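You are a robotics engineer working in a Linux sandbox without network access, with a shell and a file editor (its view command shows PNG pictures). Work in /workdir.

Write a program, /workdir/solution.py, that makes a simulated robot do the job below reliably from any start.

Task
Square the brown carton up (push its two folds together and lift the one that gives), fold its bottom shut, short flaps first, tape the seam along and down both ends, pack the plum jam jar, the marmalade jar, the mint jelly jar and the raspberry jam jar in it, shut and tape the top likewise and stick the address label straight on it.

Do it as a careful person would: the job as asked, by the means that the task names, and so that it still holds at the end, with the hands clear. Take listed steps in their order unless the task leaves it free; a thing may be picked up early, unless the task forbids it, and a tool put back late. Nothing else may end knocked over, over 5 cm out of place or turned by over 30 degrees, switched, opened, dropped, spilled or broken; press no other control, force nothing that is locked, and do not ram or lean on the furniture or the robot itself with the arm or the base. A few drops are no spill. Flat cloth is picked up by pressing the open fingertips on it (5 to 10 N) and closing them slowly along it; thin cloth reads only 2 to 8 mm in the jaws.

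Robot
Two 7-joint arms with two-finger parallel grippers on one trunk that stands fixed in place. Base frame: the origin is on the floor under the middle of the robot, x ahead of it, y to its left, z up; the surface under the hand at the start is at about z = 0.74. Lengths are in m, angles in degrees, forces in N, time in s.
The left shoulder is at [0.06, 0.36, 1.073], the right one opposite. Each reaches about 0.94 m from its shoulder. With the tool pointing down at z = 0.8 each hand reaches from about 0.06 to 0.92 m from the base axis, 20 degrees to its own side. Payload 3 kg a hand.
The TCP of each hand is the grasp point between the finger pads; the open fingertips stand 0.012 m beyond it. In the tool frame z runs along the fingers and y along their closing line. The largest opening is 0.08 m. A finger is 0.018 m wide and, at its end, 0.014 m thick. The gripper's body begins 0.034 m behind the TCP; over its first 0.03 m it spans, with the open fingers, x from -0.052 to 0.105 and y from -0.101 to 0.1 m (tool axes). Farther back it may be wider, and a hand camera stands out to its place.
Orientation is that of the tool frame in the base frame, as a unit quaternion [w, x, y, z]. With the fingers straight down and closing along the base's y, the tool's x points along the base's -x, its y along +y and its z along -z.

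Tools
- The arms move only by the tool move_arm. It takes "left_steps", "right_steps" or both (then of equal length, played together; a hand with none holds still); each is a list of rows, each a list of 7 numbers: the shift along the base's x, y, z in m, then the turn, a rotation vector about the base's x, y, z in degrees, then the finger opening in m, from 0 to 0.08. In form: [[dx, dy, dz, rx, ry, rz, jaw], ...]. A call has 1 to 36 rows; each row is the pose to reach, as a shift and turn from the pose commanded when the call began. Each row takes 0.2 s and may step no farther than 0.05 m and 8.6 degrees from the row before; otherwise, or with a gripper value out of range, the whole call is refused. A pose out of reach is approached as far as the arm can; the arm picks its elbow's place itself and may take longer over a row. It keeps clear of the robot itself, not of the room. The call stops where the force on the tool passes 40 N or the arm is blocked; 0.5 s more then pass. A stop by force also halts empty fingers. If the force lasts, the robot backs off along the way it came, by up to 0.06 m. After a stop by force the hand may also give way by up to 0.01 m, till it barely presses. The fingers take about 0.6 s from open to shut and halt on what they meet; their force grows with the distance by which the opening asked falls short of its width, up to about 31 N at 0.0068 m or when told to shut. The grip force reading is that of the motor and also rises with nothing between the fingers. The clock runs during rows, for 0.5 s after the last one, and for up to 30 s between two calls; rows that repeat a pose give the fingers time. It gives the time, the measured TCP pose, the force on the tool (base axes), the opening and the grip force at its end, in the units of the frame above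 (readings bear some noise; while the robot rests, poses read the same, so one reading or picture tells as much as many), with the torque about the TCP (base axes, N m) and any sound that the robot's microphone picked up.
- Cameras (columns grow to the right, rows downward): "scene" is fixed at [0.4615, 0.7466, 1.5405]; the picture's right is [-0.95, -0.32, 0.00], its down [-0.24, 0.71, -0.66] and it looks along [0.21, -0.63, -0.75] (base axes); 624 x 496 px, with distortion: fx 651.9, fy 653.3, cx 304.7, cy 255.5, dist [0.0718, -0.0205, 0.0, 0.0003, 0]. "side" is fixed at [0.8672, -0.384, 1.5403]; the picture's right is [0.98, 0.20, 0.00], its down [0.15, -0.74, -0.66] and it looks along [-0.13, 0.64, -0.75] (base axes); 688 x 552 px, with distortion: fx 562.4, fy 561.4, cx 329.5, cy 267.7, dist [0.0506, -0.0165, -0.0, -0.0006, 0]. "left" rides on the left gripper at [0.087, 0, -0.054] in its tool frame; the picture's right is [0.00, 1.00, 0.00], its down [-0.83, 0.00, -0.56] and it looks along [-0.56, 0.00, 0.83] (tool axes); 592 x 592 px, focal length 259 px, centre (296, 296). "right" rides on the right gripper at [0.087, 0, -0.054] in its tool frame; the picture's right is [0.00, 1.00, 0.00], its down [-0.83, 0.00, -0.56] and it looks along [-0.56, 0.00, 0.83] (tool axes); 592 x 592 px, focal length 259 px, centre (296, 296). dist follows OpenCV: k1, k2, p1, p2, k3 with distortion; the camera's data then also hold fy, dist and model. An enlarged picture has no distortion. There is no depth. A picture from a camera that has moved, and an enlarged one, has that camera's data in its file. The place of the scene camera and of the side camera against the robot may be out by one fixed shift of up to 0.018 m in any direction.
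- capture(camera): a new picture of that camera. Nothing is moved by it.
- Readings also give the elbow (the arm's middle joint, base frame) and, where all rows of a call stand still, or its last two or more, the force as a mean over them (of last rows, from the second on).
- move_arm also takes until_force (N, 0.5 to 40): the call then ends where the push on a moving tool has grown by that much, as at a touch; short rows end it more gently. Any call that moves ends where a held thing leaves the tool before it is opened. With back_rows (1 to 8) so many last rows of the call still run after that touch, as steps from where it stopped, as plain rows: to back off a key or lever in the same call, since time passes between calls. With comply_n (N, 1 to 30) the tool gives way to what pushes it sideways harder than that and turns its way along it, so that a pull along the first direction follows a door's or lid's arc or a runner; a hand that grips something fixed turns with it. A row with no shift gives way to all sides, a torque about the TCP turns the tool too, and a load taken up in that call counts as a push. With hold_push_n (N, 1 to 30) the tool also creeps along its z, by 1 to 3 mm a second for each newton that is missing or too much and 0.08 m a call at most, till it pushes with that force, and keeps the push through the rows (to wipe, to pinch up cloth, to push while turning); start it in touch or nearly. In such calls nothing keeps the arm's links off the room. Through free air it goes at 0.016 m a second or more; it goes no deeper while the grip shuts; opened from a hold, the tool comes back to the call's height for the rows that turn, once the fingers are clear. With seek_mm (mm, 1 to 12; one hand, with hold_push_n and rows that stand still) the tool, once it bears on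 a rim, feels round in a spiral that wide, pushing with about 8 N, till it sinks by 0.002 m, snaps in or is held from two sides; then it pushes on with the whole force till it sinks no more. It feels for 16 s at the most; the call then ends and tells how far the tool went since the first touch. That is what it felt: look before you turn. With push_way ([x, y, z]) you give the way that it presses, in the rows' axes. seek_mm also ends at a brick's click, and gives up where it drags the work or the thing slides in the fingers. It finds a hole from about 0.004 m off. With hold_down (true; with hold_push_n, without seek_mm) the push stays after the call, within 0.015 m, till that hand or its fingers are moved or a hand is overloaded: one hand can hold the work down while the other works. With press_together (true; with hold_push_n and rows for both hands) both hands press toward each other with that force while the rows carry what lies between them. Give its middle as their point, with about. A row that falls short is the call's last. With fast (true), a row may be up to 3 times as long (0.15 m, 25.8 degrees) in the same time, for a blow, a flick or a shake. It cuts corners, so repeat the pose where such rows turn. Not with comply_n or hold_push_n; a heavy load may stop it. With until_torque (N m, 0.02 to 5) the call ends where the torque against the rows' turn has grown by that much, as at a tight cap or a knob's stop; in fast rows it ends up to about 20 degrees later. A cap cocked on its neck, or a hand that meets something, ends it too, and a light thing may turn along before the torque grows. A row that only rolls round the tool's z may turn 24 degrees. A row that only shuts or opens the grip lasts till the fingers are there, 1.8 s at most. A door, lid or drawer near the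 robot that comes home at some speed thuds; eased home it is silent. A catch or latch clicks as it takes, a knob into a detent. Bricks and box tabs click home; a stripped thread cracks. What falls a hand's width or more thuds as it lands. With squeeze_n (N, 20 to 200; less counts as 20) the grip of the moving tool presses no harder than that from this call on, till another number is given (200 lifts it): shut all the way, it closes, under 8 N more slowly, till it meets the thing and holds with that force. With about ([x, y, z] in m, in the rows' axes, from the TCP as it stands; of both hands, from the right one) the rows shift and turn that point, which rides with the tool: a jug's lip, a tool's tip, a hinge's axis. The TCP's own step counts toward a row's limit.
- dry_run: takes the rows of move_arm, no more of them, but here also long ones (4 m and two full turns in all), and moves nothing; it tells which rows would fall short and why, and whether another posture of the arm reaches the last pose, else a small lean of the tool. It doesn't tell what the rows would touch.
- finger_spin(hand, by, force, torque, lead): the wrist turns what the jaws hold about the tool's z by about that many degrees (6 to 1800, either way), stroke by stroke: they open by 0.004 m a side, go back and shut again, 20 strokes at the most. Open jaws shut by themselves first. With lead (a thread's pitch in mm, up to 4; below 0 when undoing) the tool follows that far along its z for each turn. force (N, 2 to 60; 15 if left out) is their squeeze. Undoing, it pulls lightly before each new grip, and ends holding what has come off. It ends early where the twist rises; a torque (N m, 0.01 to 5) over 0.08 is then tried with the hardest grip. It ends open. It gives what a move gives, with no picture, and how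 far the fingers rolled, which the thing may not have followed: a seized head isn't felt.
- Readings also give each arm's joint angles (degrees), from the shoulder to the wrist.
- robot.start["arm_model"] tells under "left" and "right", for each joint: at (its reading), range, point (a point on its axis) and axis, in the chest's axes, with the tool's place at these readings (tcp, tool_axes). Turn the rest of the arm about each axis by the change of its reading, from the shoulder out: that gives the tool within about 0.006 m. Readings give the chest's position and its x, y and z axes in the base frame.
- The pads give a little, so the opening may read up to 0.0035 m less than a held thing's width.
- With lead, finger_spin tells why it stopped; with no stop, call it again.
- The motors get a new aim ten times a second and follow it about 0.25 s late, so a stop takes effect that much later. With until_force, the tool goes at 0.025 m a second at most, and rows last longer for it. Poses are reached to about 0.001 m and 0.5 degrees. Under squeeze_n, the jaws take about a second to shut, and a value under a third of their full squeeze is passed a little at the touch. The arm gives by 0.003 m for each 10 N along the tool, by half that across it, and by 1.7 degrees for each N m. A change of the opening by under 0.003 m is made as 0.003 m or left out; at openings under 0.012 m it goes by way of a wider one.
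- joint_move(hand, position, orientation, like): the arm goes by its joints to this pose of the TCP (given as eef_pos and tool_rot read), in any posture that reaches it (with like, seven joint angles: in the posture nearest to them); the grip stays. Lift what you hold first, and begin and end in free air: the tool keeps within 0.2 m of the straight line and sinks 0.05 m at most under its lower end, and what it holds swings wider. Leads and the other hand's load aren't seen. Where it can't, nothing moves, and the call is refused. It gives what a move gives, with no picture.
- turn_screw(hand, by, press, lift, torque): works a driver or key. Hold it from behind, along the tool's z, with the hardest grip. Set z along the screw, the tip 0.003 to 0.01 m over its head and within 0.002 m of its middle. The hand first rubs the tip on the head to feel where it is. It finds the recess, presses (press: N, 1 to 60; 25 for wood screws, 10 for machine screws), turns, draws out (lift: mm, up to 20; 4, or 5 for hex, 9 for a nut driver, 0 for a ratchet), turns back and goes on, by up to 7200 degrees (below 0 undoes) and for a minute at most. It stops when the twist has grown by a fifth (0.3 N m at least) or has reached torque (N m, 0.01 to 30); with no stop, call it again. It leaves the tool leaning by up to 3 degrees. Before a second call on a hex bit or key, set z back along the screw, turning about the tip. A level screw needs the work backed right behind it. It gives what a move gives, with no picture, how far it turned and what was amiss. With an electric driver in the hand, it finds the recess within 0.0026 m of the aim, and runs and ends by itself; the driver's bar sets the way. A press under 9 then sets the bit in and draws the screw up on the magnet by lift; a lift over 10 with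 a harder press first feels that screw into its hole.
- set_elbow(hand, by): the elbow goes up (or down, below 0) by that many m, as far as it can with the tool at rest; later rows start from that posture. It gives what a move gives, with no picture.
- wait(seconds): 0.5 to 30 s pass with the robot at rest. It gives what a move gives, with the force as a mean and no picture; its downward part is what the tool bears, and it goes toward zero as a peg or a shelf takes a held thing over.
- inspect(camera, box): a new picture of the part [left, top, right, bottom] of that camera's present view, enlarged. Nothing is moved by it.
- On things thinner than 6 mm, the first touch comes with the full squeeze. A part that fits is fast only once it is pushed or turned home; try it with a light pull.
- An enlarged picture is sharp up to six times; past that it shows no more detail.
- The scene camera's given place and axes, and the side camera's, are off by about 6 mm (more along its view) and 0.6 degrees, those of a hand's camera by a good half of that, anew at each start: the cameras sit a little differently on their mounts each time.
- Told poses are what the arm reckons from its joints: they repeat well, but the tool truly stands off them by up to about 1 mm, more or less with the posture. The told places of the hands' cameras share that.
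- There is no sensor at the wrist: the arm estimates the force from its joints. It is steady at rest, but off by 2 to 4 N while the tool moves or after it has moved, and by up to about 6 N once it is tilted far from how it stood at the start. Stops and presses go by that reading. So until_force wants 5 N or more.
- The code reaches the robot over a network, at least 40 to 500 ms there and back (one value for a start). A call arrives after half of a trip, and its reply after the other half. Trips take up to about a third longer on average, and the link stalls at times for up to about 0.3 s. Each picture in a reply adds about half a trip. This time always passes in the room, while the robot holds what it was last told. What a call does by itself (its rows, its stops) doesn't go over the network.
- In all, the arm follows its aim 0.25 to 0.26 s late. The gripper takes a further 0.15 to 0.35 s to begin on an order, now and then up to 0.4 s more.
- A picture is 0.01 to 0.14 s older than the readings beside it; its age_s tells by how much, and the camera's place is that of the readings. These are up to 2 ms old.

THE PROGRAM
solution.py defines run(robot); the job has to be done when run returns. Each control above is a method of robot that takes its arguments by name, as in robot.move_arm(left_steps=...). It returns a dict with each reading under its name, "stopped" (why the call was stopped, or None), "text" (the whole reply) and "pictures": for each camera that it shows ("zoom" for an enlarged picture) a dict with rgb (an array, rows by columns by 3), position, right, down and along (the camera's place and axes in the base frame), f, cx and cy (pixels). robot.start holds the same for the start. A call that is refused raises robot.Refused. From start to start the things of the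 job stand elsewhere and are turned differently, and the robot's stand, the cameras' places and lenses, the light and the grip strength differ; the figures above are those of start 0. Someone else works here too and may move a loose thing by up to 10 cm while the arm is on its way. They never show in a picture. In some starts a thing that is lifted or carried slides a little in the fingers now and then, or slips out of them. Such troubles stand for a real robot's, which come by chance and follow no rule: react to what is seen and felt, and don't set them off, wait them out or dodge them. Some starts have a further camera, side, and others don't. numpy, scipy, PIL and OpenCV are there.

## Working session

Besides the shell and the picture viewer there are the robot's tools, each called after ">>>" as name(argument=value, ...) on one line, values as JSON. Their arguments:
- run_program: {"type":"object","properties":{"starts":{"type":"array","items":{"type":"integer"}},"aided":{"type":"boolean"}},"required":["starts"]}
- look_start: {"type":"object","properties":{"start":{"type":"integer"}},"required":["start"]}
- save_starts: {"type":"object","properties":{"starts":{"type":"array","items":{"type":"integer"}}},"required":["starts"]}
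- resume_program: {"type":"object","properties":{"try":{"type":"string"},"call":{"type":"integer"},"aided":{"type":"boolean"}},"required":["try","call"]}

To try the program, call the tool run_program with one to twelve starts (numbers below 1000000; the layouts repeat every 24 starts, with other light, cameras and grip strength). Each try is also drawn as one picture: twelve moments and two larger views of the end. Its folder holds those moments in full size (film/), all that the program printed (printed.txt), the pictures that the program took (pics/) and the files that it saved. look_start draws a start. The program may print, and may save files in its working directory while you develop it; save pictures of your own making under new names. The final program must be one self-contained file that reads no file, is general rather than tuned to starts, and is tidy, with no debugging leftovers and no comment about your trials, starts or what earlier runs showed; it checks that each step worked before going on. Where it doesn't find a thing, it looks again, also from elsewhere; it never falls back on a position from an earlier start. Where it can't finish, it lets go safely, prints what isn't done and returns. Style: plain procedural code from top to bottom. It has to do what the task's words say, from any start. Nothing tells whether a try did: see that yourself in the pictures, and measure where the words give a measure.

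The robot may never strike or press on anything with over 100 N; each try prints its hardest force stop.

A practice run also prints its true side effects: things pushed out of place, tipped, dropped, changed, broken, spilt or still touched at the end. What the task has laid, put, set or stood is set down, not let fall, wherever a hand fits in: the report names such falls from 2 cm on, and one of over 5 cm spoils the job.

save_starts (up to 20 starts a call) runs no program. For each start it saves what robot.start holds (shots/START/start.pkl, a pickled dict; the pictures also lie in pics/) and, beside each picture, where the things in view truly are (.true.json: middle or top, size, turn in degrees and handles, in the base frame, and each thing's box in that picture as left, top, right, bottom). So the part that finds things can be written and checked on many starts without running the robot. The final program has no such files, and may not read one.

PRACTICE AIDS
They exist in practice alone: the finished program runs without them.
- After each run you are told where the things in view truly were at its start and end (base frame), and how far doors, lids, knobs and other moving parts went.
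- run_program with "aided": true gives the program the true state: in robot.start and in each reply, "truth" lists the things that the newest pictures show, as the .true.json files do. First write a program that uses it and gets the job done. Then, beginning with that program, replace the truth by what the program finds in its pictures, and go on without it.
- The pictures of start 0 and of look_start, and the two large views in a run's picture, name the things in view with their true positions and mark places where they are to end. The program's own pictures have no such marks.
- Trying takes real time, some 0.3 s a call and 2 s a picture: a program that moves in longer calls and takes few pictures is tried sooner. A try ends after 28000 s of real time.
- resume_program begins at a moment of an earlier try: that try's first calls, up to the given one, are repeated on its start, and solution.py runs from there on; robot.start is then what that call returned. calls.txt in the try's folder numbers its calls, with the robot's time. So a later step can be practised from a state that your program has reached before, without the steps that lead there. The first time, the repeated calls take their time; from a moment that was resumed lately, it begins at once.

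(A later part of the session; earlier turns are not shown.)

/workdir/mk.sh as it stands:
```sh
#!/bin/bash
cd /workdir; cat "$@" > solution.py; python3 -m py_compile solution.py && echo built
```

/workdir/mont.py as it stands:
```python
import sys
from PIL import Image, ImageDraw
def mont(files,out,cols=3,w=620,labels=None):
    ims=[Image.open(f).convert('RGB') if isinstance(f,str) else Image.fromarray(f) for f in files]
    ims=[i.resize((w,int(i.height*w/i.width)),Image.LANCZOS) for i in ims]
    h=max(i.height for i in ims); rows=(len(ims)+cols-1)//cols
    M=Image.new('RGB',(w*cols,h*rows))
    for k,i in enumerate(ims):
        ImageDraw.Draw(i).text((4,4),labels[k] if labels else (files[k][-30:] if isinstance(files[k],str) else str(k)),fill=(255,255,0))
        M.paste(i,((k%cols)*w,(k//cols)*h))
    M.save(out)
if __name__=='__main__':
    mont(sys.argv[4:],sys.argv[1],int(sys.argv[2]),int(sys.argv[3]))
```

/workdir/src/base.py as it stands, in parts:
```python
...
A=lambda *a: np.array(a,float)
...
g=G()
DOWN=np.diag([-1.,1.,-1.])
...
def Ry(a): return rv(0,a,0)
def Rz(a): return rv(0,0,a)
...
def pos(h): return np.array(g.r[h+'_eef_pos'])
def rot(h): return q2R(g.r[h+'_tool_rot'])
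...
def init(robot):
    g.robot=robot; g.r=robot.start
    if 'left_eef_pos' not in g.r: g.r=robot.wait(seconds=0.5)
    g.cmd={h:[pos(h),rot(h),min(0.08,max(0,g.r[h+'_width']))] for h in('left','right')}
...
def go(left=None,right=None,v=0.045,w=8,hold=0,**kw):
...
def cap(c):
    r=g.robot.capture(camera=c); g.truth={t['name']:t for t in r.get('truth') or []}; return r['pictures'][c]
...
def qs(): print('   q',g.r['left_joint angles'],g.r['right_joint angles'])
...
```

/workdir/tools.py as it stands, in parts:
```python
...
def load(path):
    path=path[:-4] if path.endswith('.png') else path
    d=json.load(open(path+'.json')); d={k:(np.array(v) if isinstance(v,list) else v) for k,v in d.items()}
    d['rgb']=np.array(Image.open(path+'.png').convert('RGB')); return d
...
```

View /workdir/v/a.png

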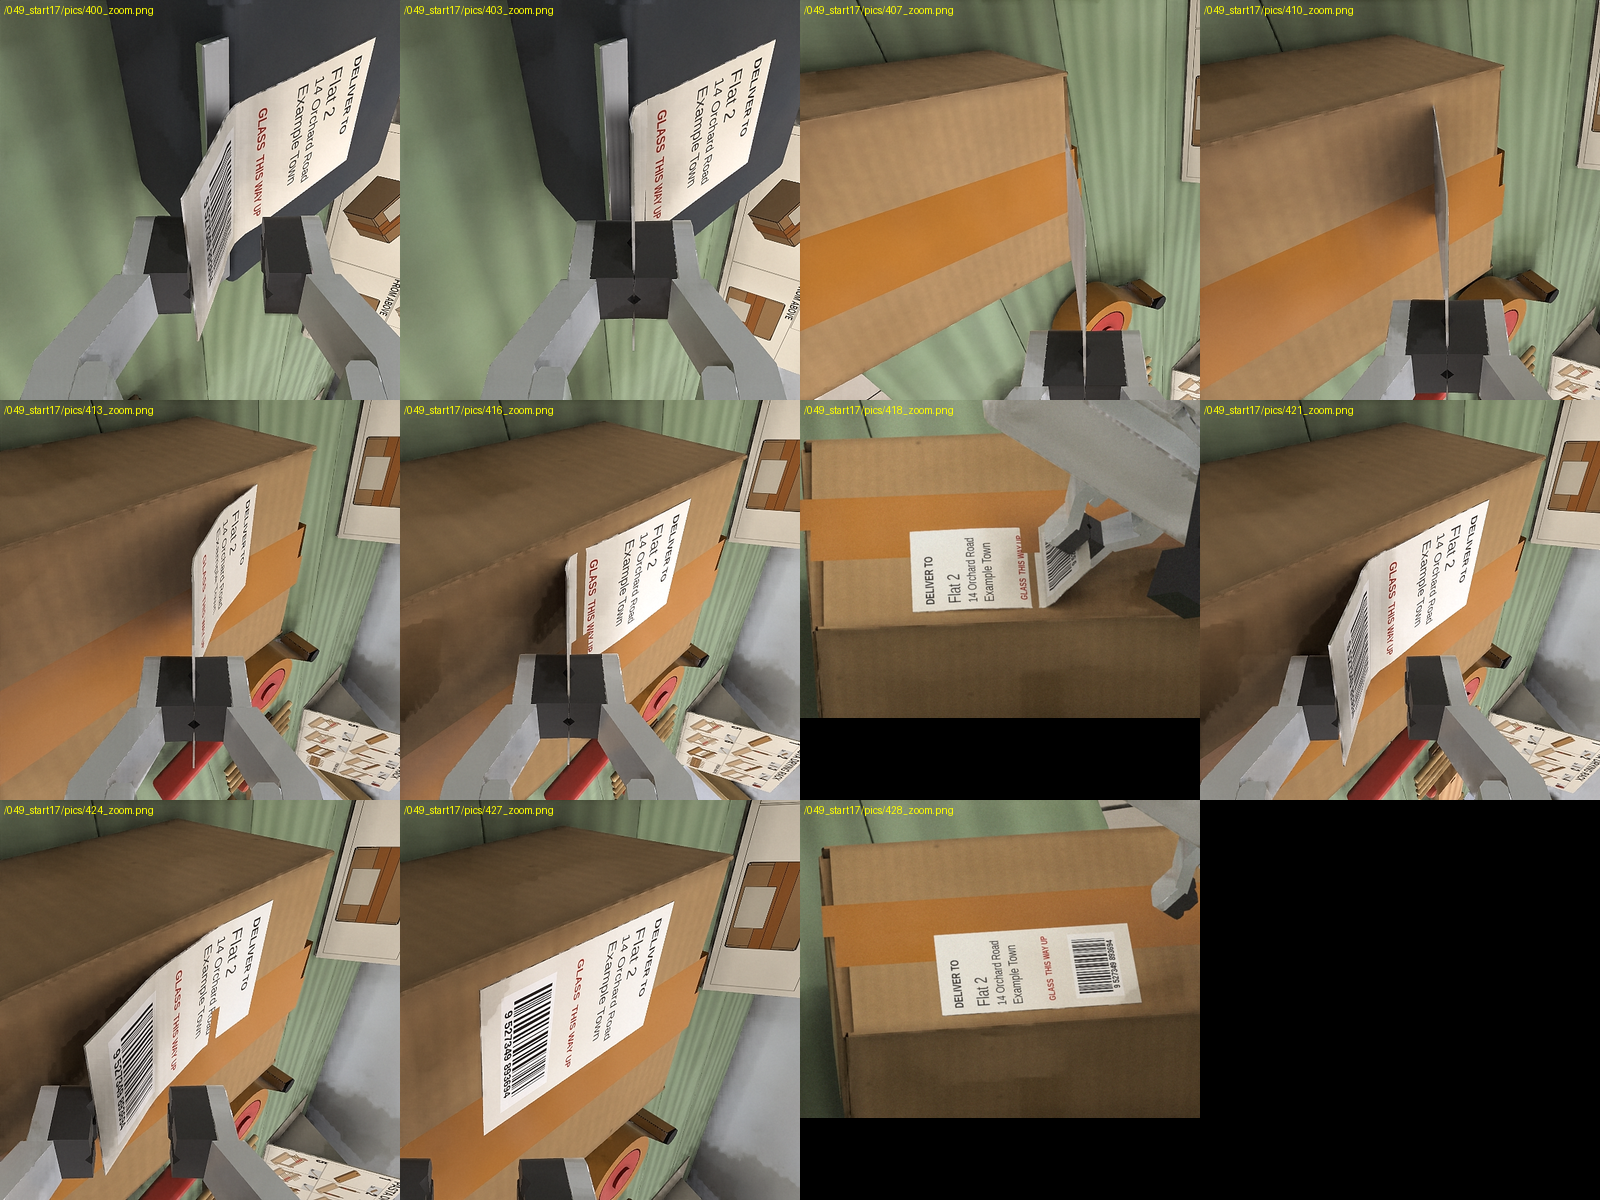

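```bash
cd /workdir
cp src/e1.py src/label_e.py
for r in 008 014 017 021 025; do echo "=== $r"; awk '/^def run/{f=1} f' runs/${r}_start17/solution.py | cut -c1-260; done; cat tools.py
```

```text
=== 008
def run(robot):
    init(robot)
    go(left=(A(0.74,0.17,0.79),Ry(-10)@DOWN,0.07),right=(A(0.74,-0.07,0.79),Ry(-10)@DOWN,0.07))
    go(left=(A(0.74,0.17,0.762),),right=(A(0.74,-0.07,0.763),),v=0.005); brief()
    d=A(-0.12,-0.07,0)
    go(left=(g.cmd['left'][0]+d,),right=(g.cmd['right'][0]+d,),v=0.015); brief()
    go(left=(g.cmd['left'][0]+A(0,0,0.06),),right=(g.cmd['right'][0]+A(0,0,0.06),)); see((0.62,0,0.8))
    c=A(*g.truth['brown carton']['centre']); x=c[0]; yl=c[1]+0.1; yh=c[1]-0.1
    RL=Rx(-20)@Rz(-90)@DOWN; RR=Rz(90)@DOWN
    go(left=[(A(x,yl+0.015,0.82),RL,0.04),(A(x,yl+0.015,0.775),)],right=[(A(x,yh-0.16,0.82),RR,0.04),(A(x,yh-0.16,0.775),)])
    go(left=(A(x,yl+0.015,0.7555),),right=(A(x,yh-0.16,0.754),),v=0.005); brief()
    mv('right',A(x,yh-0.13,0.754),v=0.003,until_force=8); brief(); see((0.62,0,0.8))
    p0=pos('right'); H=A(x,p0[1]+0.14,0.754)
    for a in (5,10,20,30,40,50,60,70,80):
        a=np.radians(a)
        mv('right',H+0.139*A(0,-np.cos(a),np.sin(a)),v=0.005,hold=2); brief(); see((0.62,0,0.8))
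=== 014
def run(robot):
    init(robot)
    p=pos('right')
    for d in (0.005,0.01,0.02,0.04,0.07):
        mv('right',p+A(0,-d,0),v=0.005); print(d,tw())
    for k in range(3):
        take(robot.wait(seconds=5)); print(tw())
    see((0.62,0,0.8))
=== 017
def run(robot):
    init(robot)
    x=0.621; yh=-0.049; zh=0.743
    see((0.6,0,0.8))
    go(left=[(pos('left')+A(0,0.04,0.2),),(A(0.5,0.4,1.05),)],right=[(A(x,-0.2,0.9),Rz(90)@DOWN),(A(0.48,-0.2,0.98),)]); see((0.6,0,0.8))
    def W(th,r=0.065,xx=0.527):
        t=np.radians(th); w=A(0,-np.cos(t),np.sin(t)); n=A(0,np.sin(t),np.cos(t))
        return A(xx,yh,zh)+r*w-0.0015*n,frame(A(1,0,0),x=w)
    p,R=W(29)
    jm('right',p+A(-0.08,0,0.17),R,[72,48,-25,138,-127,77,79]); see((0.6,0,0.8))
    go(right=(p-A(0.07,0,0),R,0.022)); see((0.6,0,0.8)); cap('right')
    go(right=(p,),v=0.02); brief(); see((0.6,0,0.8)); cap('right')
    mv('right',j=0,hold=3); brief()
    if g.r['right_width']<0.001: return
    go(right=[W(a) for a in list(range(30,131,5))+[132]],hold=5); brief(); see((0.6,0,0.8))
    go(right=[W(a) for a in range(130,89,-5)],hold=1); brief(); see((0.6,0,0.8))
    p0,R0=W(90); piv=A(0.739,0.051,0.74)
    def T(f,s):
        Q=Rz(-90*s)@Ry(f)
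        return piv+(A(0.67,0.103,0.74)-piv)*s+Q@(p0-piv)+A(0,0,0.001),Q@R0
    for a,b in((0,30),(30,60),(60,80),(80,90)):
        go(right=[T(f,np.clip((f-10)/70,0,1)) for f in np.arange(a+2,b+1,2)]); brief(); see((0.65,0,0.85))
    mv('right',j=0.04,hold=3); see((0.65,0,0.85))
    mv('right',pos('right')+A(0,0,0.1)); see((0.65,0,0.85))
=== 021
def run(robot):
    init(robot); g.cmd['right'][2]=0
    x=0.621; yh=-0.049; zh=0.743
    def W(th,r=0.065,xx=0.527):
        t=np.radians(th); w=A(0,-np.cos(t),np.sin(t)); n=A(0,np.sin(t),np.cos(t))
        return A(xx,yh,zh)+r*w-0.0015*n,frame(A(1,0,0),x=w)
    go(right=W(134)); robot.wait(seconds=15)
    go(right=[W(a) for a in range(130,89,-5)],hold=1)
    p0,R0=W(90); piv=A(0.739,0.051,0.74)
    def T(f,s):
        Q=Rz(-90*s)@Ry(f)
        return piv+(A(0.67,0.103,0.74)-piv)*s+Q@(p0-piv)+A(0,0,0.001),Q@R0
    go(right=[T(f,np.clip((f-10)/70,0,1)) for f in np.arange(3,91,3)],hold=1)
    mv('right',j=0.03,hold=3); mv('right',pos('right')+A(0,0,0.06)); look(); ctr()
    c,yaw=standing(); print(c,yaw)
    o=A(c[0],c[1],c[2]+0.048); Q=Rz(yaw)
    def hand(s,phi,r=0.055,tilt=20,up=0):
        R=Q@Rx(-s*tilt)@Rz(-s*90)@DOWN; a=np.radians(phi)
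        tip=o+Q@A(0,s*(0.0685+r*np.sin(a)),r*np.cos(a)+up)
        return tip-R@A(0.009,0,0.012),R,0.06
    def both(*a,**k): return dict(left=hand(1,*a,**k),right=hand(-1,*a,**k))
    go(**both(-20,up=0.07)); go(**both(-20)); brief(); see((0.67,0.03,0.92))
    cur=-20
    for top in (45,90,120):
        go(left=[hand(1,a) for a in range(cur,top+1,5)],right=[hand(-1,a) for a in range(cur,top+1,5)]); robot.wait(seconds=10); brief(top); see((0.67,0.03,0.92))
        go(left=[hand(1,a) for a in range(top,-21,-10)],right=[hand(-1,a) for a in range(top,-21,-10)],hold=2); look(); ctr()
    go(left=(A(0.55,0.3,1.1),),right=(A(0.55,-0.25,1.1),)); see((0.67,0.03,0.92))
=== 025
def run(robot):
    init(robot); g.cmd['right'][2]=0
    p0,R0=pos('right'),rot('right'); piv=A(0.739,0.051,0.74); C=A(0.65,0.04,0.74); psi=-11
    end=C+Rz(psi-90)@A(-0.0715,0,0)
    def T(f,s):
        Q=Rz((psi-90-12)*s)@Ry(f)
        return piv+(end-piv)*s+Q@(p0-piv)+A(0,0,0.001),Q@R0
    go(right=[T(f,np.clip((f-10)/70,0,1)) for f in np.arange(3,91,3)],hold=1)
    Q=Rz(psi-90)@Ry(90); go(right=(end+Q@(p0-piv)+A(0,0,0.001),Q@R0),w=3,v=0.01)
    mv('right',j=0.03,hold=3); mv('right',pos('right')+A(0,0,0.06)); o,Q=boxframe(); ctr(); print(o)
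    splay(o,Q); close_flaps(); o,Q=boxframe(); ctr(); print(o)
    R=Q@Ry(-35)@DOWN
    def hold(z,j): return o+Q@A(-0.055,0,z)-low(R),R,j
    go(left=hold(0.09,0.05)); go(left=[hold(0.045,0.05),hold(0.02,0.035),hold(-0.005,0.03)],v=0.012,hold=2); brief()
    pick_gun((0.744,-0.286),10)
    p,R,j=gun_pose(o,Q,0.135,0.06,0)
    go(right=[(A(0.6,-0.22,1.15),R),(p,)]); st()
    def S(tag):
        brief(tag); zoom('side',o+A(0.04,0,0),0.17); ctr(); tape_truth()
    go(right=gun_pose(o,Q,0.135,-0.06,0)); S('near'); cap('right')
    go(right=gun_pose(o,Q,0.111,-0.06,0),v=0.008,hold=2); S('touch'); cap('right')
    go(right=gun_pose(o,Q,0.111,-0.03,0),v=0.008,hold=1); S('up1')
    arc=[gun_pose(o,Q,0.1+0.011*np.cos(a),0.0+0.011*np.sin(a),0) for a in np.radians([0,30,60,90])]
    go(right=arc,v=0.008,hold=1); S('corner')
    go(right=gun_pose(o,Q,0.05,0.011,0),v=0.008,hold=1); S('top1')
    go(right=gun_pose(o,Q,0.0,0.011,0),v=0.008,hold=1); S('top2'); cap('right')
import json,numpy as np,cv2,glob,sys
from PIL import Image
exec(open('/workdir/src/base.py').read())
def load(path):
    path=path[:-4] if path.endswith('.png') else path
    d=json.load(open(path+'.json')); d={k:(np.array(v) if isinstance(v,list) else v) for k,v in d.items()}
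    d['rgb']=np.array(Image.open(path+'.png').convert('RGB')); return d
def rect(pic,o,ex,ey,w,h,res=0.0004,grid=0.01):
    nx,ny=int(w/res),int(h/res)
    u,v=np.meshgrid((np.arange(nx)-nx/2)*res,-(np.arange(ny)-ny/2)*res)
    P=np.asarray(o)+u[...,None]*np.asarray(ex)+v[...,None]*np.asarray(ey)
    uv=project(pic,P).astype(np.float32)-0.5
    im=cv2.remap(pic['rgb'],uv[...,0],uv[...,1],cv2.INTER_CUBIC)
    if grid:
        ov=im.copy()
        for k in range(-60,61):
            x=int(round(nx/2+k*grid/res)); y=int(round(ny/2-k*grid/res))
            c=(255,255,0) if k%5==0 else (255,255,255)
            cv2.line(ov,(x,0),(x,ny),c,1); cv2.line(ov,(0,y),(nx,y),c,1)
            if k%5==0:
                cv2.putText(im,f'{k*grid*1000:.0f}',(x+2,12),0,0.45,(0,0,255),1); cv2.putText(im,f'{k*grid*1000:.0f}',(2,y-2),0,0.45,(0,0,255),1)
        im=cv2.addWeighted(im,0.75,ov,0.25,0)
    return im
```

```bash
cd /workdir; python3 - <<'EOF'
import json,glob,pickle,numpy as np
for s in range(18):
    T={}
    for f in sorted(glob.glob(f'shots/{s}/pics/*.true.json')):
        J=json.load(open(f)); J=J if isinstance(J,list) else J.get('things',J)
        for t in J: T[t['name']]=t
    S=pickle.load(open(f'shots/{s}/start.pkl','rb'))
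    c=T['brown carton']
    print(s,'C',c['centre'][:2],c['yaw'],'J',[T[n]['centre'][:2] for n in T if 'jar' in n],'sc',np.round(S['pictures']['scene']['position'],2),'side' in S['pictures'])
print([n for n in T if 'carton' not in n])
for n in T:
    if 'carton' in n: print(n,{k:v for k,v in T[n].items() if k in('centre','size','yaw')})
EOF
python3 mont.py v/a.png 6 320 $(for s in 0 1 2 3 4 5 6 7 8 9 10 11 12 13 14 15 16 17; do ls shots/$s/pics/*scene.png; done)
```

```text
0 C [0.713, 0.109] -85.0 J [[0.622, 0.318], [0.598, 0.4], [0.708, 0.29], [0.717, 0.438]] sc [0.46 0.75 1.54] True
1 C [0.721, 0.101] -106.0 J [[0.608, 0.306], [0.595, 0.445], [0.713, 0.305], [0.694, 0.443]] sc [0.45 0.67 1.57] True
2 C [0.705, 0.109] -75.0 J [[0.6, 0.309], [0.618, 0.404], [0.69, 0.278], [0.706, 0.387]] sc [0.45 0.75 1.49] True
3 C [0.682, 0.103] -74.0 J [[0.618, 0.312], [0.609, 0.399], [0.709, 0.314], [0.691, 0.453]] sc [ 0.37 -0.36  1.58] True
4 C [0.665, 0.106] -73.0 J [[0.612, 0.321], [0.612, 0.409], [0.712, 0.279], [0.719, 0.43]] sc [0.44 0.85 1.38] True
5 C [0.757, 0.146] -92.0 J [[0.604, 0.28], [0.613, 0.396], [0.722, 0.291], [0.724, 0.413]] sc [0.45 0.83 1.43] True
6 C [0.689, 0.123] -63.0 J [[0.601, 0.315], [0.599, 0.412], [0.708, 0.313], [0.721, 0.408]] sc [ 0.54 -0.6   1.4 ] True
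7 C [0.725, 0.113] -90.0 J [[0.61, 0.32], [0.62, 0.425], [0.726, 0.309], [0.731, 0.436]] sc [ 0.26 -1.05  1.87] True
8 C [0.73, 0.097] -97.0 J [[0.599, 0.331], [0.618, 0.438], [0.691, 0.301], [0.704, 0.416]] sc [0.28 0.7  1.45] True
9 C [0.722, 0.077] -115.0 J [[0.604, 0.278], [0.603, 0.444], [0.722, 0.281], [0.689, 0.403]] sc [0.53 0.67 1.61] True
10 C [0.659, 0.077] -56.0 J [[0.609, 0.312], [0.601, 0.403], [0.688, 0.307], [0.713, 0.408]] sc [ 0.5  -0.46  1.55] True
11 C [0.691, 0.068] -103.0 J [[0.622, 0.31], [0.605, 0.454], [0.712, 0.299], [0.694, 0.428]] sc [0.5  0.91 1.36] True
12 C [0.692, 0.126] -83.0 J [[0.614, 0.334], [0.614, 0.409], [0.692, 0.286], [0.73, 0.366]] sc [0.57 0.8  1.53] True
13 C [0.699, 0.12] -93.0 J [[0.592, 0.283], [0.61, 0.427], [0.68, 0.285], [0.707, 0.442]] sc [0.36 0.69 1.54] True
14 C [0.677, 0.066] -69.0 J [[0.604, 0.278], [0.607, 0.408], [0.686, 0.317], [0.693, 0.44]] sc [ 0.53 -0.46  1.52] True
15 C [0.655, 0.083] -68.0 J [[0.609, 0.301], [0.609, 0.454], [0.719, 0.313], [0.719, 0.403]] sc [ 0.39 -0.51  1.44] True
16 C [0.75, 0.111] -89.0 J [[0.594, 0.304], [0.587, 0.43], [0.715, 0.307], [0.679, 0.439]] sc [0.39 0.8  1.5 ] True
17 C [0.74, 0.12] -90.0 J [[0.615, 0.32], [0.615, 0.405], [0.7, 0.32], [0.7, 0.405]] sc [0.28 0.78 1.36] True
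['plum jam jar', 'marmalade jar', 'mint jelly jar', 'raspberry jam jar', 'address label']
brown carton {'centre': [0.74, 0.12, 0.742], 'size': [0.2, 0.096, 0.004], 'yaw': -90.0}
brown carton inside {'size': [0.188, 0.128], 'yaw': -90.0}
brown carton back bottom flap {'centre': [0.656, -0.02, 0.751]}
brown carton right bottom flap {'centre': [0.66, -0.05, 0.744]}
brown carton back wall {'centre': [0.74, -0.02, 0.751]}
brown carton front bottom flap {'centre': [0.656, 0.12, 0.742]}
brown carton back top flap {'centre': [0.824, -0.02, 0.751]}
brown carton left bottom flap {'centre': [0.66, 0.15, 0.748]}
brown carton left wall {'centre': [0.74, 0.15, 0.748]}
brown carton front top flap {'centre': [0.824, 0.12, 0.742]}
brown carton left top flap {'centre': [0.82, 0.15, 0.748]}
```

View /workdir/v/a.png

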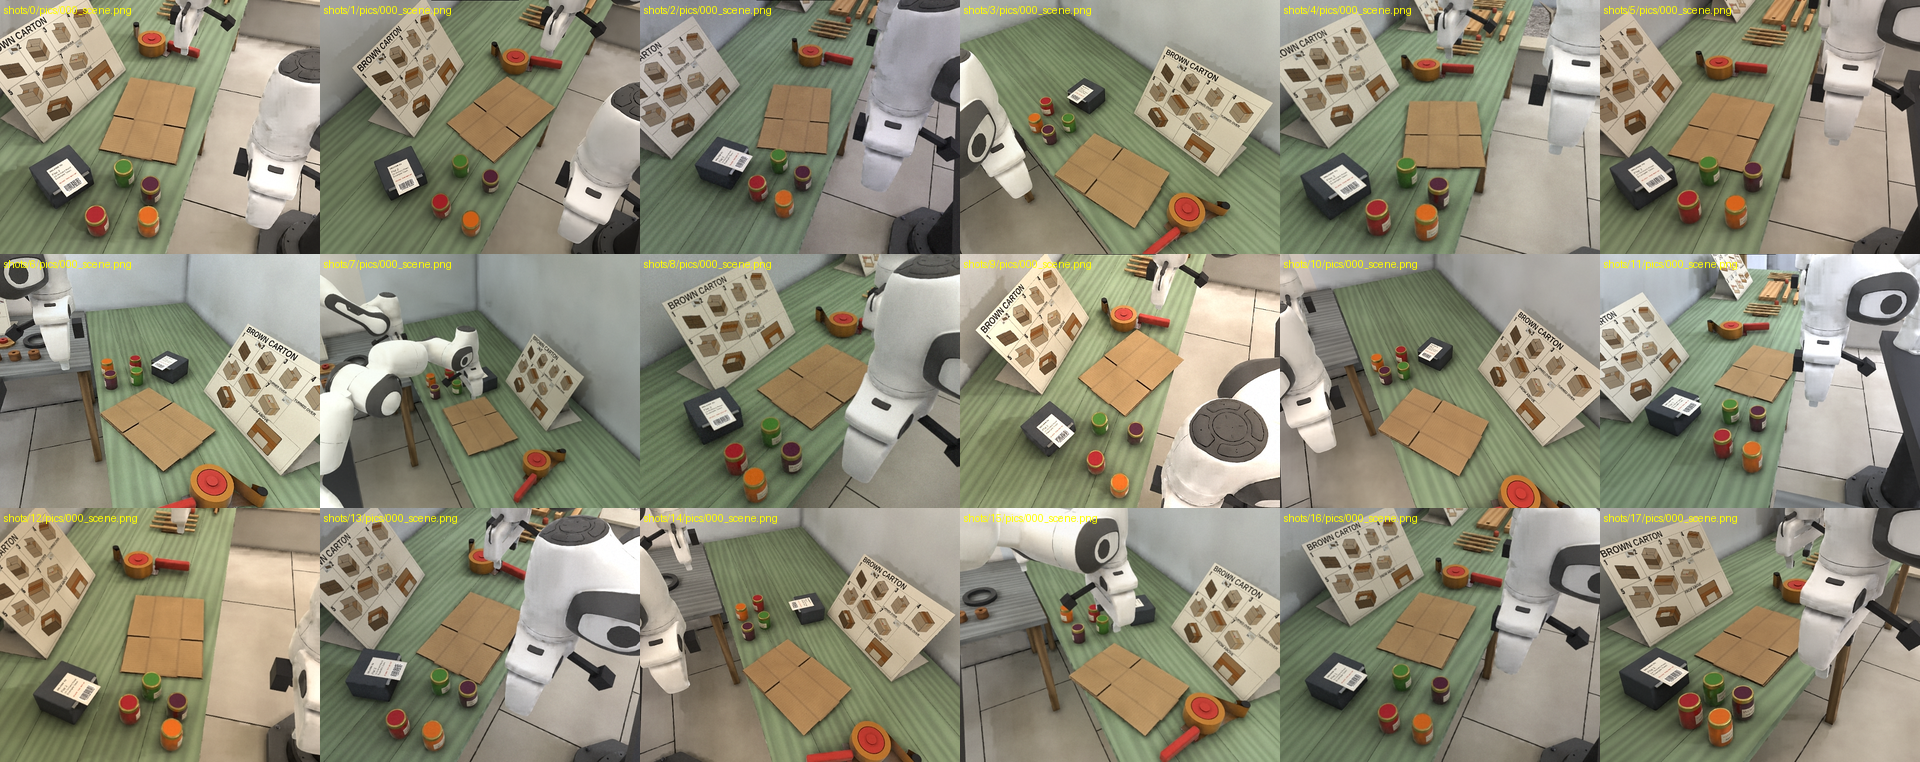

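```bash
cd /workdir; for r in 011 012 013; do echo "=== $r"; awk '/^def (run|tw)/{f=1} f' runs/${r}_start17/solution.py | cut -c1-240; cat runs/${r}_start17/printed.txt | cut -c1-200 | tail -24; done; cat runs/014_start17/printed.txt | cut -c1-200; cat runs/025_start17/printed.txt | cut -c1-200 | head -14
```

```text
=== 011
def tw():
    cap('side'); T=g.truth; c=T['brown carton']
    return f"C{c['centre']} t{c['tilt']} "+' '.join(f"{n.split()[2]}={t['now']}" for n,t in T.items() if 'wall' in n)+f" F{force('right')}"
def run(robot):
    init(robot)
    x=0.621; yl=0.151; yh=yl-0.2
    for bl,br in ((0,0),(-10,-10),(8,8),(8,-10),(-10,8)):
        RL=Rx(-bl)@Rz(-90)@DOWN; RR=Rx(br)@Rz(90)@DOWN
        zl=0.7405+tipdrop(RL); zr=0.7405+tipdrop(RR)
        go(left=[(A(x,yl+0.02,0.80),RL,0.04),(A(x,yl+0.02,0.77),)],right=[(A(x,yh-0.16,0.80),RR,0.04),(A(x,yh-0.16,0.77),)])
        go(left=(A(x,yl+0.02,zl),),right=(A(x,yh-0.16,zr),),v=0.005)
        for d in (0.008,0.016):
            go(left=(A(x,yl+0.009-d,zl),),right=(A(x,yh-0.149+d,zr),),v=0.003,hold=3); print(bl,br,d,tw())
        for dz in (0.004,0.012):
            mv('right',A(x,yh-0.149+d,zr+dz),v=0.002,hold=3); print(bl,br,'up',dz,tw())
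        if g.truth['brown carton']['tilt']<1: break
        mv('right',A(x,yh-0.149+d,zr),v=0.003)
        go(left=(A(x,yl+0.02,zl),),right=(A(x,yh-0.16,zr),),v=0.005)
        go(left=(A(x,yl+0.02,0.79),),right=(A(x,yh-0.16,0.79),))
0 0 0.008 C[0.623, 0.052, 0.742] t0 left=2.0 back=178.0 F[ -1.5 -14.7   2.3]
0 0 0.016 C[0.623, 0.052, 0.742] t0 left=2.0 back=178.0 F[ -2.1 -29.9   2.7]
0 0 up 0.004 C[0.624, 0.052, 0.742] t0 left=3.1 back=176.9 F[ -2.6 -29.5  -1. ]
0 0 up 0.012 C[0.624, 0.051, 0.742] t0 left=6.9 back=173.1 F[ -0.8 -29.6  -0.9]
=== 012
def tw():
    cap('side'); T=g.truth; c=T.get('brown carton',{'centre':0,'tilt':0})
    return f"C{c['centre']} t{c['tilt']} "+' '.join(f"{n.split()[2]}={t['now']}" for n,t in T.items() if 'wall' in n)+f" F{force('right')} {force('left')} {pos('right')}"
def run(robot):
    init(robot)
    x=0.621; yl=0.151; yh=yl-0.2; z=0.7525
    RL=Rz(-90)@DOWN; RR=Rz(90)@DOWN
    g.cmd['left']=[A(x,yl+0.009-0.016,z),RL,0.04]; g.cmd['right']=[A(x,yh-0.149+0.016,z+0.012),RR,0.04]
    def P(a,d):
        a=np.radians(a); return A(x,yh-0.009-0.14*np.cos(a)+d,z-0.005+0.14*np.sin(a))
    def L(d,b=0):
        R=Rx(-b)@RL
        return (A(x,yl-d,0.7405)-R@A(-0.009,0,0.012)+A(0,0,0.018*np.sin(np.radians(b))),R)
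    for a,d in ((12,0.010),(20,0.005),(30,0.003),(40,0.003),(50,0.003),(40,0.003),(30,0.003),(20,0.003),(50,0.003)):
        go(left=L(d),right=(P(a,d),),v=0.004,hold=2); print(a,tw())
    see((0.62,0,0.8))
12 C[0.624, 0.051, 0.742] t0 left=12.3 back=167.7 F[ -0.8 -19.3   2.2] [-1.1 18.7  3.5] [ 0.6222 -0.194   0.7768]
20 C[0.624, 0.051, 0.742] t0 left=20.7 back=159.3 F[ 0.1 -9.4  1.1] [-0.4 10.1  2.1] [ 0.6225 -0.1893  0.7957]
30 C[0.623, 0.05, 0.742] t0 left=31.8 back=148.2 F[ 0.6 -6.3 -0.4] [-0.8  5.2  1.2] [ 0.6219 -0.1786  0.8179]
40 C[0.623, 0.05, 0.742] t0 left=42.1 right=42.1 back=137.9 F[-0.8 -6.1  3.4] [-1.   5.4  1.3] [ 0.6216 -0.1644  0.8381]
50 C[0.624, 0.049, 0.742] t0 left=51.7 right=51.7 back=128.3 F[-0.1 -8.2  0.2] [-1.9  6.8  3.5] [ 0.6221 -0.148   0.8546]
40 C[0.623, 0.048, 0.742] t0 left=44.3 right=44.3 back=135.7 F[-0.4 -2.4 -0.6] [0.  3.6 3.2] [ 0.6211 -0.1629  0.838 ]
30 C[0.623, 0.048, 0.742] t0 left=34.2 back=145.8 F[-0.1 -4.1  2.6] [-0.1  3.1  3.2] [ 0.6217 -0.1774  0.8183]
20 C[0.624, 0.049, 0.742] t0 left=24.0 back=156.0 F[ 1.1 -5.   2.3] [-0.3  3.5  3.7] [ 0.6219 -0.1881  0.7962]
50 C[0.624, 0.049, 0.744] t1 left=50.8 back=129.2 F[-1.6 -8.1  1.8] [-1.1  8.1  4.4] [ 0.6218 -0.1479  0.8547]
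      C[0.624, 0.049, 0.744] y-90.0 t1 bbf=0 bw=129 fbf=0 lbf=0 ltf=0 lw=51 rbf=-0 rtf=-0 rw=51 
=== 013
def tw():
    cap('side'); T=g.truth; c=T.get('brown carton',{'centre':0,'tilt':0})
    return f"C{c['centre']} t{c['tilt']} "+' '.join(f"{n.split()[2]}={t['now']}" for n,t in T.items() if 'wall' in n)[:10]+f" F{force('right')} {force('left')} {pos('right')}"
def run(robot):
    init(robot)
    x=0.621; yl=0.151; yh=yl-0.2; z=0.7525
    RL=Rz(-90)@DOWN; RR=Rz(90)@DOWN
    def P(a,d):
        b=max(0,a-75); R=Rx(b)@RR
        a=np.radians(a); c=A(x,yh-0.14*np.cos(a)+d,0.743+0.14*np.sin(a))
        return (c-R@A(-0.011,0,0.005),R)
    def L(d,b=0):
        R=Rx(-b)@RL
        return (A(x,yl-d,0.7405)-R@A(-0.009,0,0.012)+A(0,0,0.018*np.sin(np.radians(b))),R)
    g.cmd['left']=[*L(0.003),0.04]; g.cmd['right']=[A(x,yh-0.009-0.14*np.cos(np.radians(50))+0.003,z-0.005+0.14*np.sin(np.radians(50))),RR,0.04]
    for a,d,b in ((55,0.003,10),(65,0.002,20),(75,0.0,27),(85,-0.004,27),(95,-0.016,27),(105,-0.029,27),(115,-0.043,27)):
        go(left=L(d,b),right=P(a,0.003),v=0.005,w=3,hold=2); print(a,tw())
        if a in(75,95,115): see((0.62,0,0.8),cam='scene')
    for a,d,b in ((105,-0.035,27),(95,-0.025,27),(85,-0.015,27),(75,-0.01,27),(65,-0.01,27)):
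        go(left=L(d,b),right=P(a,0.003),v=0.005,w=3,hold=2); print(a,tw())
    see((0.62,0,0.8))
55 C[0.623, 0.048, 0.743] t1 left=58.4  F[-0.9 -2.8  1.5] [0.  4.1 2.2] [ 0.6215 -0.1377  0.8632]
65 C[0.623, 0.048, 0.745] t1 left=69.0  F[-0.5 -0.5  0.9] [-0.2  1.6  0. ] [ 0.6208 -0.1159  0.8746]
75 C[0.622, 0.05, 0.746] t1 left=78.5  F[ 0.2 -1.5  0.7] [-0.1  0.8  1. ] [ 0.6212 -0.0924  0.8837]
      C[0.622, 0.05, 0.746] y-91.0 t1 bbf=0 btf=0 bw=102 fbf=0 lbf=0 ltf=0 lw=78 rbf=-0 rtf=-0 rw=78 
85 C[0.622, 0.051, 0.761] t11 right=72.5 F[-2.1 -5.3  2. ] [0.3 1.7 0.6] [ 0.6212 -0.0701  0.8858]
95 C[0.624, 0.072, 0.77] t16 right=64.9 F[ -0.1 -12.7   2.6] [ 1.7 10.4  0.1] [ 0.6229 -0.0506  0.8866]
      C[0.624, 0.072, 0.77] y-90.0 t16 bbf=0 btf=0 bw=115 fbf=0 lbf=0 ltf=0 lw=65 rbf=0 rtf=0 rw=65 
105 C[0.625, 0.089, 0.769] t16 right=68.0 F[ -1.9 -22.    4.8] [ 0.  18.6 -1.2] [ 0.6246 -0.0307  0.8808]
115 C[0.626, 0.107, 0.77] t17 right=68.3 F[ -0.8 -30.7   9.2] [ 0.9 26.9 -2.6] [ 0.6277 -0.012   0.8712]
      C[0.626, 0.107, 0.77] y-90.0 t17 btf=0 bw=112 fbf=0 ftf=0 lbf=0 ltf=0 lw=68 rbf=0 rtf=0 rw=68 
105 C[0.623, 0.08, 0.773] t18 right=76.0 F[ -1.4 -13.2   5. ] [-1.2 16.  -0.7] [ 0.6238 -0.0266  0.8796]
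95 C[0.621, 0.05, 0.773] t18 right=84.1 F[ 1.1 -1.6  1.3] [-0.5  5.5  0.4] [ 0.6221 -0.0452  0.8847]
85 C[0.621, 0.041, 0.77] t17 right=84.0 F[-1.6 -1.8  0. ] [0.6 3.4 0.2] [ 0.6218 -0.0699  0.8859]
75 C[0.621, 0.04, 0.764] t13 right=83.0 F[-0.6  0.1  0.7] [ 0.5  2.1 -0.3] [ 0.621  -0.0927  0.8836]
65 C[0.621, 0.06, 0.761] t11 left=68.1  F[-1.2 -2.3 -2.1] [ 1.1  1.2 -0.2] [ 0.6213 -0.1154  0.8753]
      C[0.621, 0.06, 0.761] y-91.0 t11 btf=0 bw=112 fbf=0 ftf=0 lbf=0 ltf=0 lw=68 rbf=0 rtf=0 rw=68 
0.005 t=39.5 C[0.622, 0.05, 0.747] t1 left=75.8  F[ 0.3 -0.3 -1.2] [0.  1.  0.4] [ 0.621  -0.0977  0.8838]
0.01 t=40.4 C[0.622, 0.051, 0.748] t1 left=73.1  F[ 0.3  0.1 -0.5] [0.1 1.  0.5] [ 0.6209 -0.1026  0.8834]
0.02 t=41.5 C[0.622, 0.051, 0.749] t1 left=67.6  F[-0.8 -0.7 -0.7] [0.2 1.2 0.3] [ 0.6212 -0.1126  0.8832]
0.04 t=43.0 C[0.622, 0.051, 0.755] t4 left=54.8  F[-0.1 -0.7 -0.7] [0.2 0.6 0.7] [ 0.6215 -0.1324  0.8837]
0.07 t=45.0 C[0.622, 0.049, 0.742] t0 left=29.0  F[-1.   0.6 -0.7] [ 0.4 -0.2  0.2] [ 0.6216 -0.1626  0.8829]
t=50.7 C[0.622, 0.049, 0.742] t0 left=29.0  F[-1.3  0.6 -0.5] [ 0.4 -0.2  0.2] [ 0.6215 -0.1624  0.8829]
t=56.4 C[0.622, 0.049, 0.742] t0 left=29.0  F[-1.2  0.5 -0.5] [ 0.5 -0.2  0.3] [ 0.6215 -0.1624  0.8829]
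t=62.2 C[0.622, 0.049, 0.742] t0 left=29.0  F[-1.1  0.6 -0.7] [ 0.4 -0.3  0.3] [ 0.6215 -0.1624  0.8829]
      C[0.622, 0.049, 0.742] y-91.0 t0 bbf=0 btf=0 bw=151 fbf=0 lbf=-0 ltf=0 lw=29 rtf=-0 rw=29 
      C[0.664, 0.119, 0.859] y175.0 t90 bbf=0 btf=0 bw=96 fbf=1 lbf=-0 lw=84 rbf=-0 rtf=-0 rw=84 
[0.6578 0.0478 0.907 ]
      C[0.663, 0.12, 0.859] y175.0 t90 bbf=-51 bw=95 fbf=-52 ftf=1 lbf=-0 ltf=0 lw=85 rbf=-0 rw=85 
 t=122.8 |l [0.688 0.031 0.895] e[0. 0. 1.] F[1.0, -0.6, 3.3] w0.000 |r [ 0.551 -0.299  1.1  ] e[1. 1. 0.] F[-0.9, 1.1, -1.0] w0.060
      C[0.662, 0.117, 0.859] y173.0 t90 bbf=-51 btf=1 bw=93 fbf=-52 lbf=68 ltf=0 lw=87 rbf=-0 rw=87 
 t=140.4 |l [0.62  0.035 0.894] e[0. 0. 1.] F[1.2, 0.3, 2.6] w0.000 |r [ 0.55  -0.298  1.1  ] e[0. 2. 0.] F[-0.3, 0.6, 0.0] w0.060
      C[0.662, 0.12, 0.859] y172.0 t90 bbf=-51 btf=0 bw=93 fbf=-52 lbf=68 lw=87 rbf=65 rtf=-0 rw=87 
 t=161.3 |l [0.657 0.08  0.915] e[0. 1. 1.] F[1.0, 2.3, 3.5] w0.080 |r [0.646 0.004 0.943] e[ 0. -1.  2.] F[-1.7, -2.8, 3.7] w0.060
 t=164.7 |l [0.656 0.111 1.015] e[-0.  0.  0.] F[-0.5, 0.0, 0.6] w0.080 |r [0.648 0.016 0.924] e[1. 1. 5.] F[-2.3, -0.1, 8.1] w0.060
 t=173.5 |l [0.658 0.085 0.924] e[1. 2. 4.] F[0.7, 3.3, 6.6] w0.060 |r [0.648 0.014 0.924] e[ 0. -1.  5.] F[-0.2, -2.3, 6.4] w0.060
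      C[0.663, 0.122, 0.859] y172.0 t90 bbf=90 btf=3 bw=93 fbf=90 ftf=-1 lbf=90 lw=87 rbf=90 rw=87 
      C[0.664, 0.123, 0.859] y172.0 t90 bbf=53 btf=1 bw=92 fbf=52 ftf=0 lbf=89 lw=88 rbf=89 rw=88 
[0.654  0.0522 0.907 ]
 t=193.0 |l [0.6   0.06  0.923] e[0. 0. 6.] F[-1.9, 0.0, 13.0] w0.029 |r [ 0.602 -0.2    1.107] e[0. 1. 0.] F[-0.2, 2.0, 0.6] w0.060
```

```bash
cd /workdir; ls runs/049_start17/ runs/049_start17/pics | tail -12; cat > src/e1.py <<'EOF'
import pickle
def run(robot):
    init(robot); D=[]; T={}
    def snap(h,tag):
        p=cap(h); T.update(g.truth); D.append((tag,h,{k:v for k,v in p.items()},dict(g.truth),pos(h),rot(h)))
    S={'left':A(0.58,0.27,1.10),'right':A(0.58,-0.22,1.10)}
    go(left=(S['left'],DOWN,0.08),right=(S['right'],DOWN,0.08),hold=1); qs()
    snap('left','survey'); snap('right','survey')
    c=T['brown carton']; y=np.radians(c['yaw']); F=A(*c['centre'])+0.07*A(np.cos(y),np.sin(y),0)
    for h,o,s in(('left','right',1),('right','left',-1)):
        for psi,z in((70,1.0),(-50,1.12),(-150,1.0)) if s>0 else ((100,1.0),(0,1.12),(-120,1.0)):
            go(**{h:(A(F[0]-0.02,F[1],z),Rz(psi)@DOWN),o:(A(0.5,-s*0.35,1.1),DOWN)},w=8.5,hold=1); snap(h,'calib')
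        go(**{h:(A(0.5,s*0.35,1.1),DOWN)},w=8.5); qs()
    gc=A(*T['red tape gun']['centre']); L=A(*T['address label']['centre']); Gq=Rz(T['red tape gun']['yaw'])
    J=np.mean([t['centre'] for n,t in T.items() if 'jar' in n],0)
    p=gc+Gq@A(-0.045,-0.0165,0.15)
    go(left=(A(J[0],J[1],0.97),DOWN),right=(p,Gq@Ry(-10)@DOWN),hold=1); snap('left','jars'); snap('right','gun')
    go(left=(A(L[0]-0.03,L[1],0.93),Ry(-10)@DOWN),hold=1); snap('left','label')
    go(left=(A(0.58,0.15,0.78),DOWN,0.0)) if False else None
    print('gun',gc,T['red tape gun']['yaw'])
    pickle.dump((D,T),open('data.pkl','wb'))
EOF
./mk.sh src/base.py src/e1.py
```

```text
421_zoom.json
421_zoom.png
423_left.json
423_left.png
424_zoom.json
424_zoom.png
426_left.json
426_left.png
427_zoom.json
427_zoom.png
428_zoom.json
428_zoom.png
built
```

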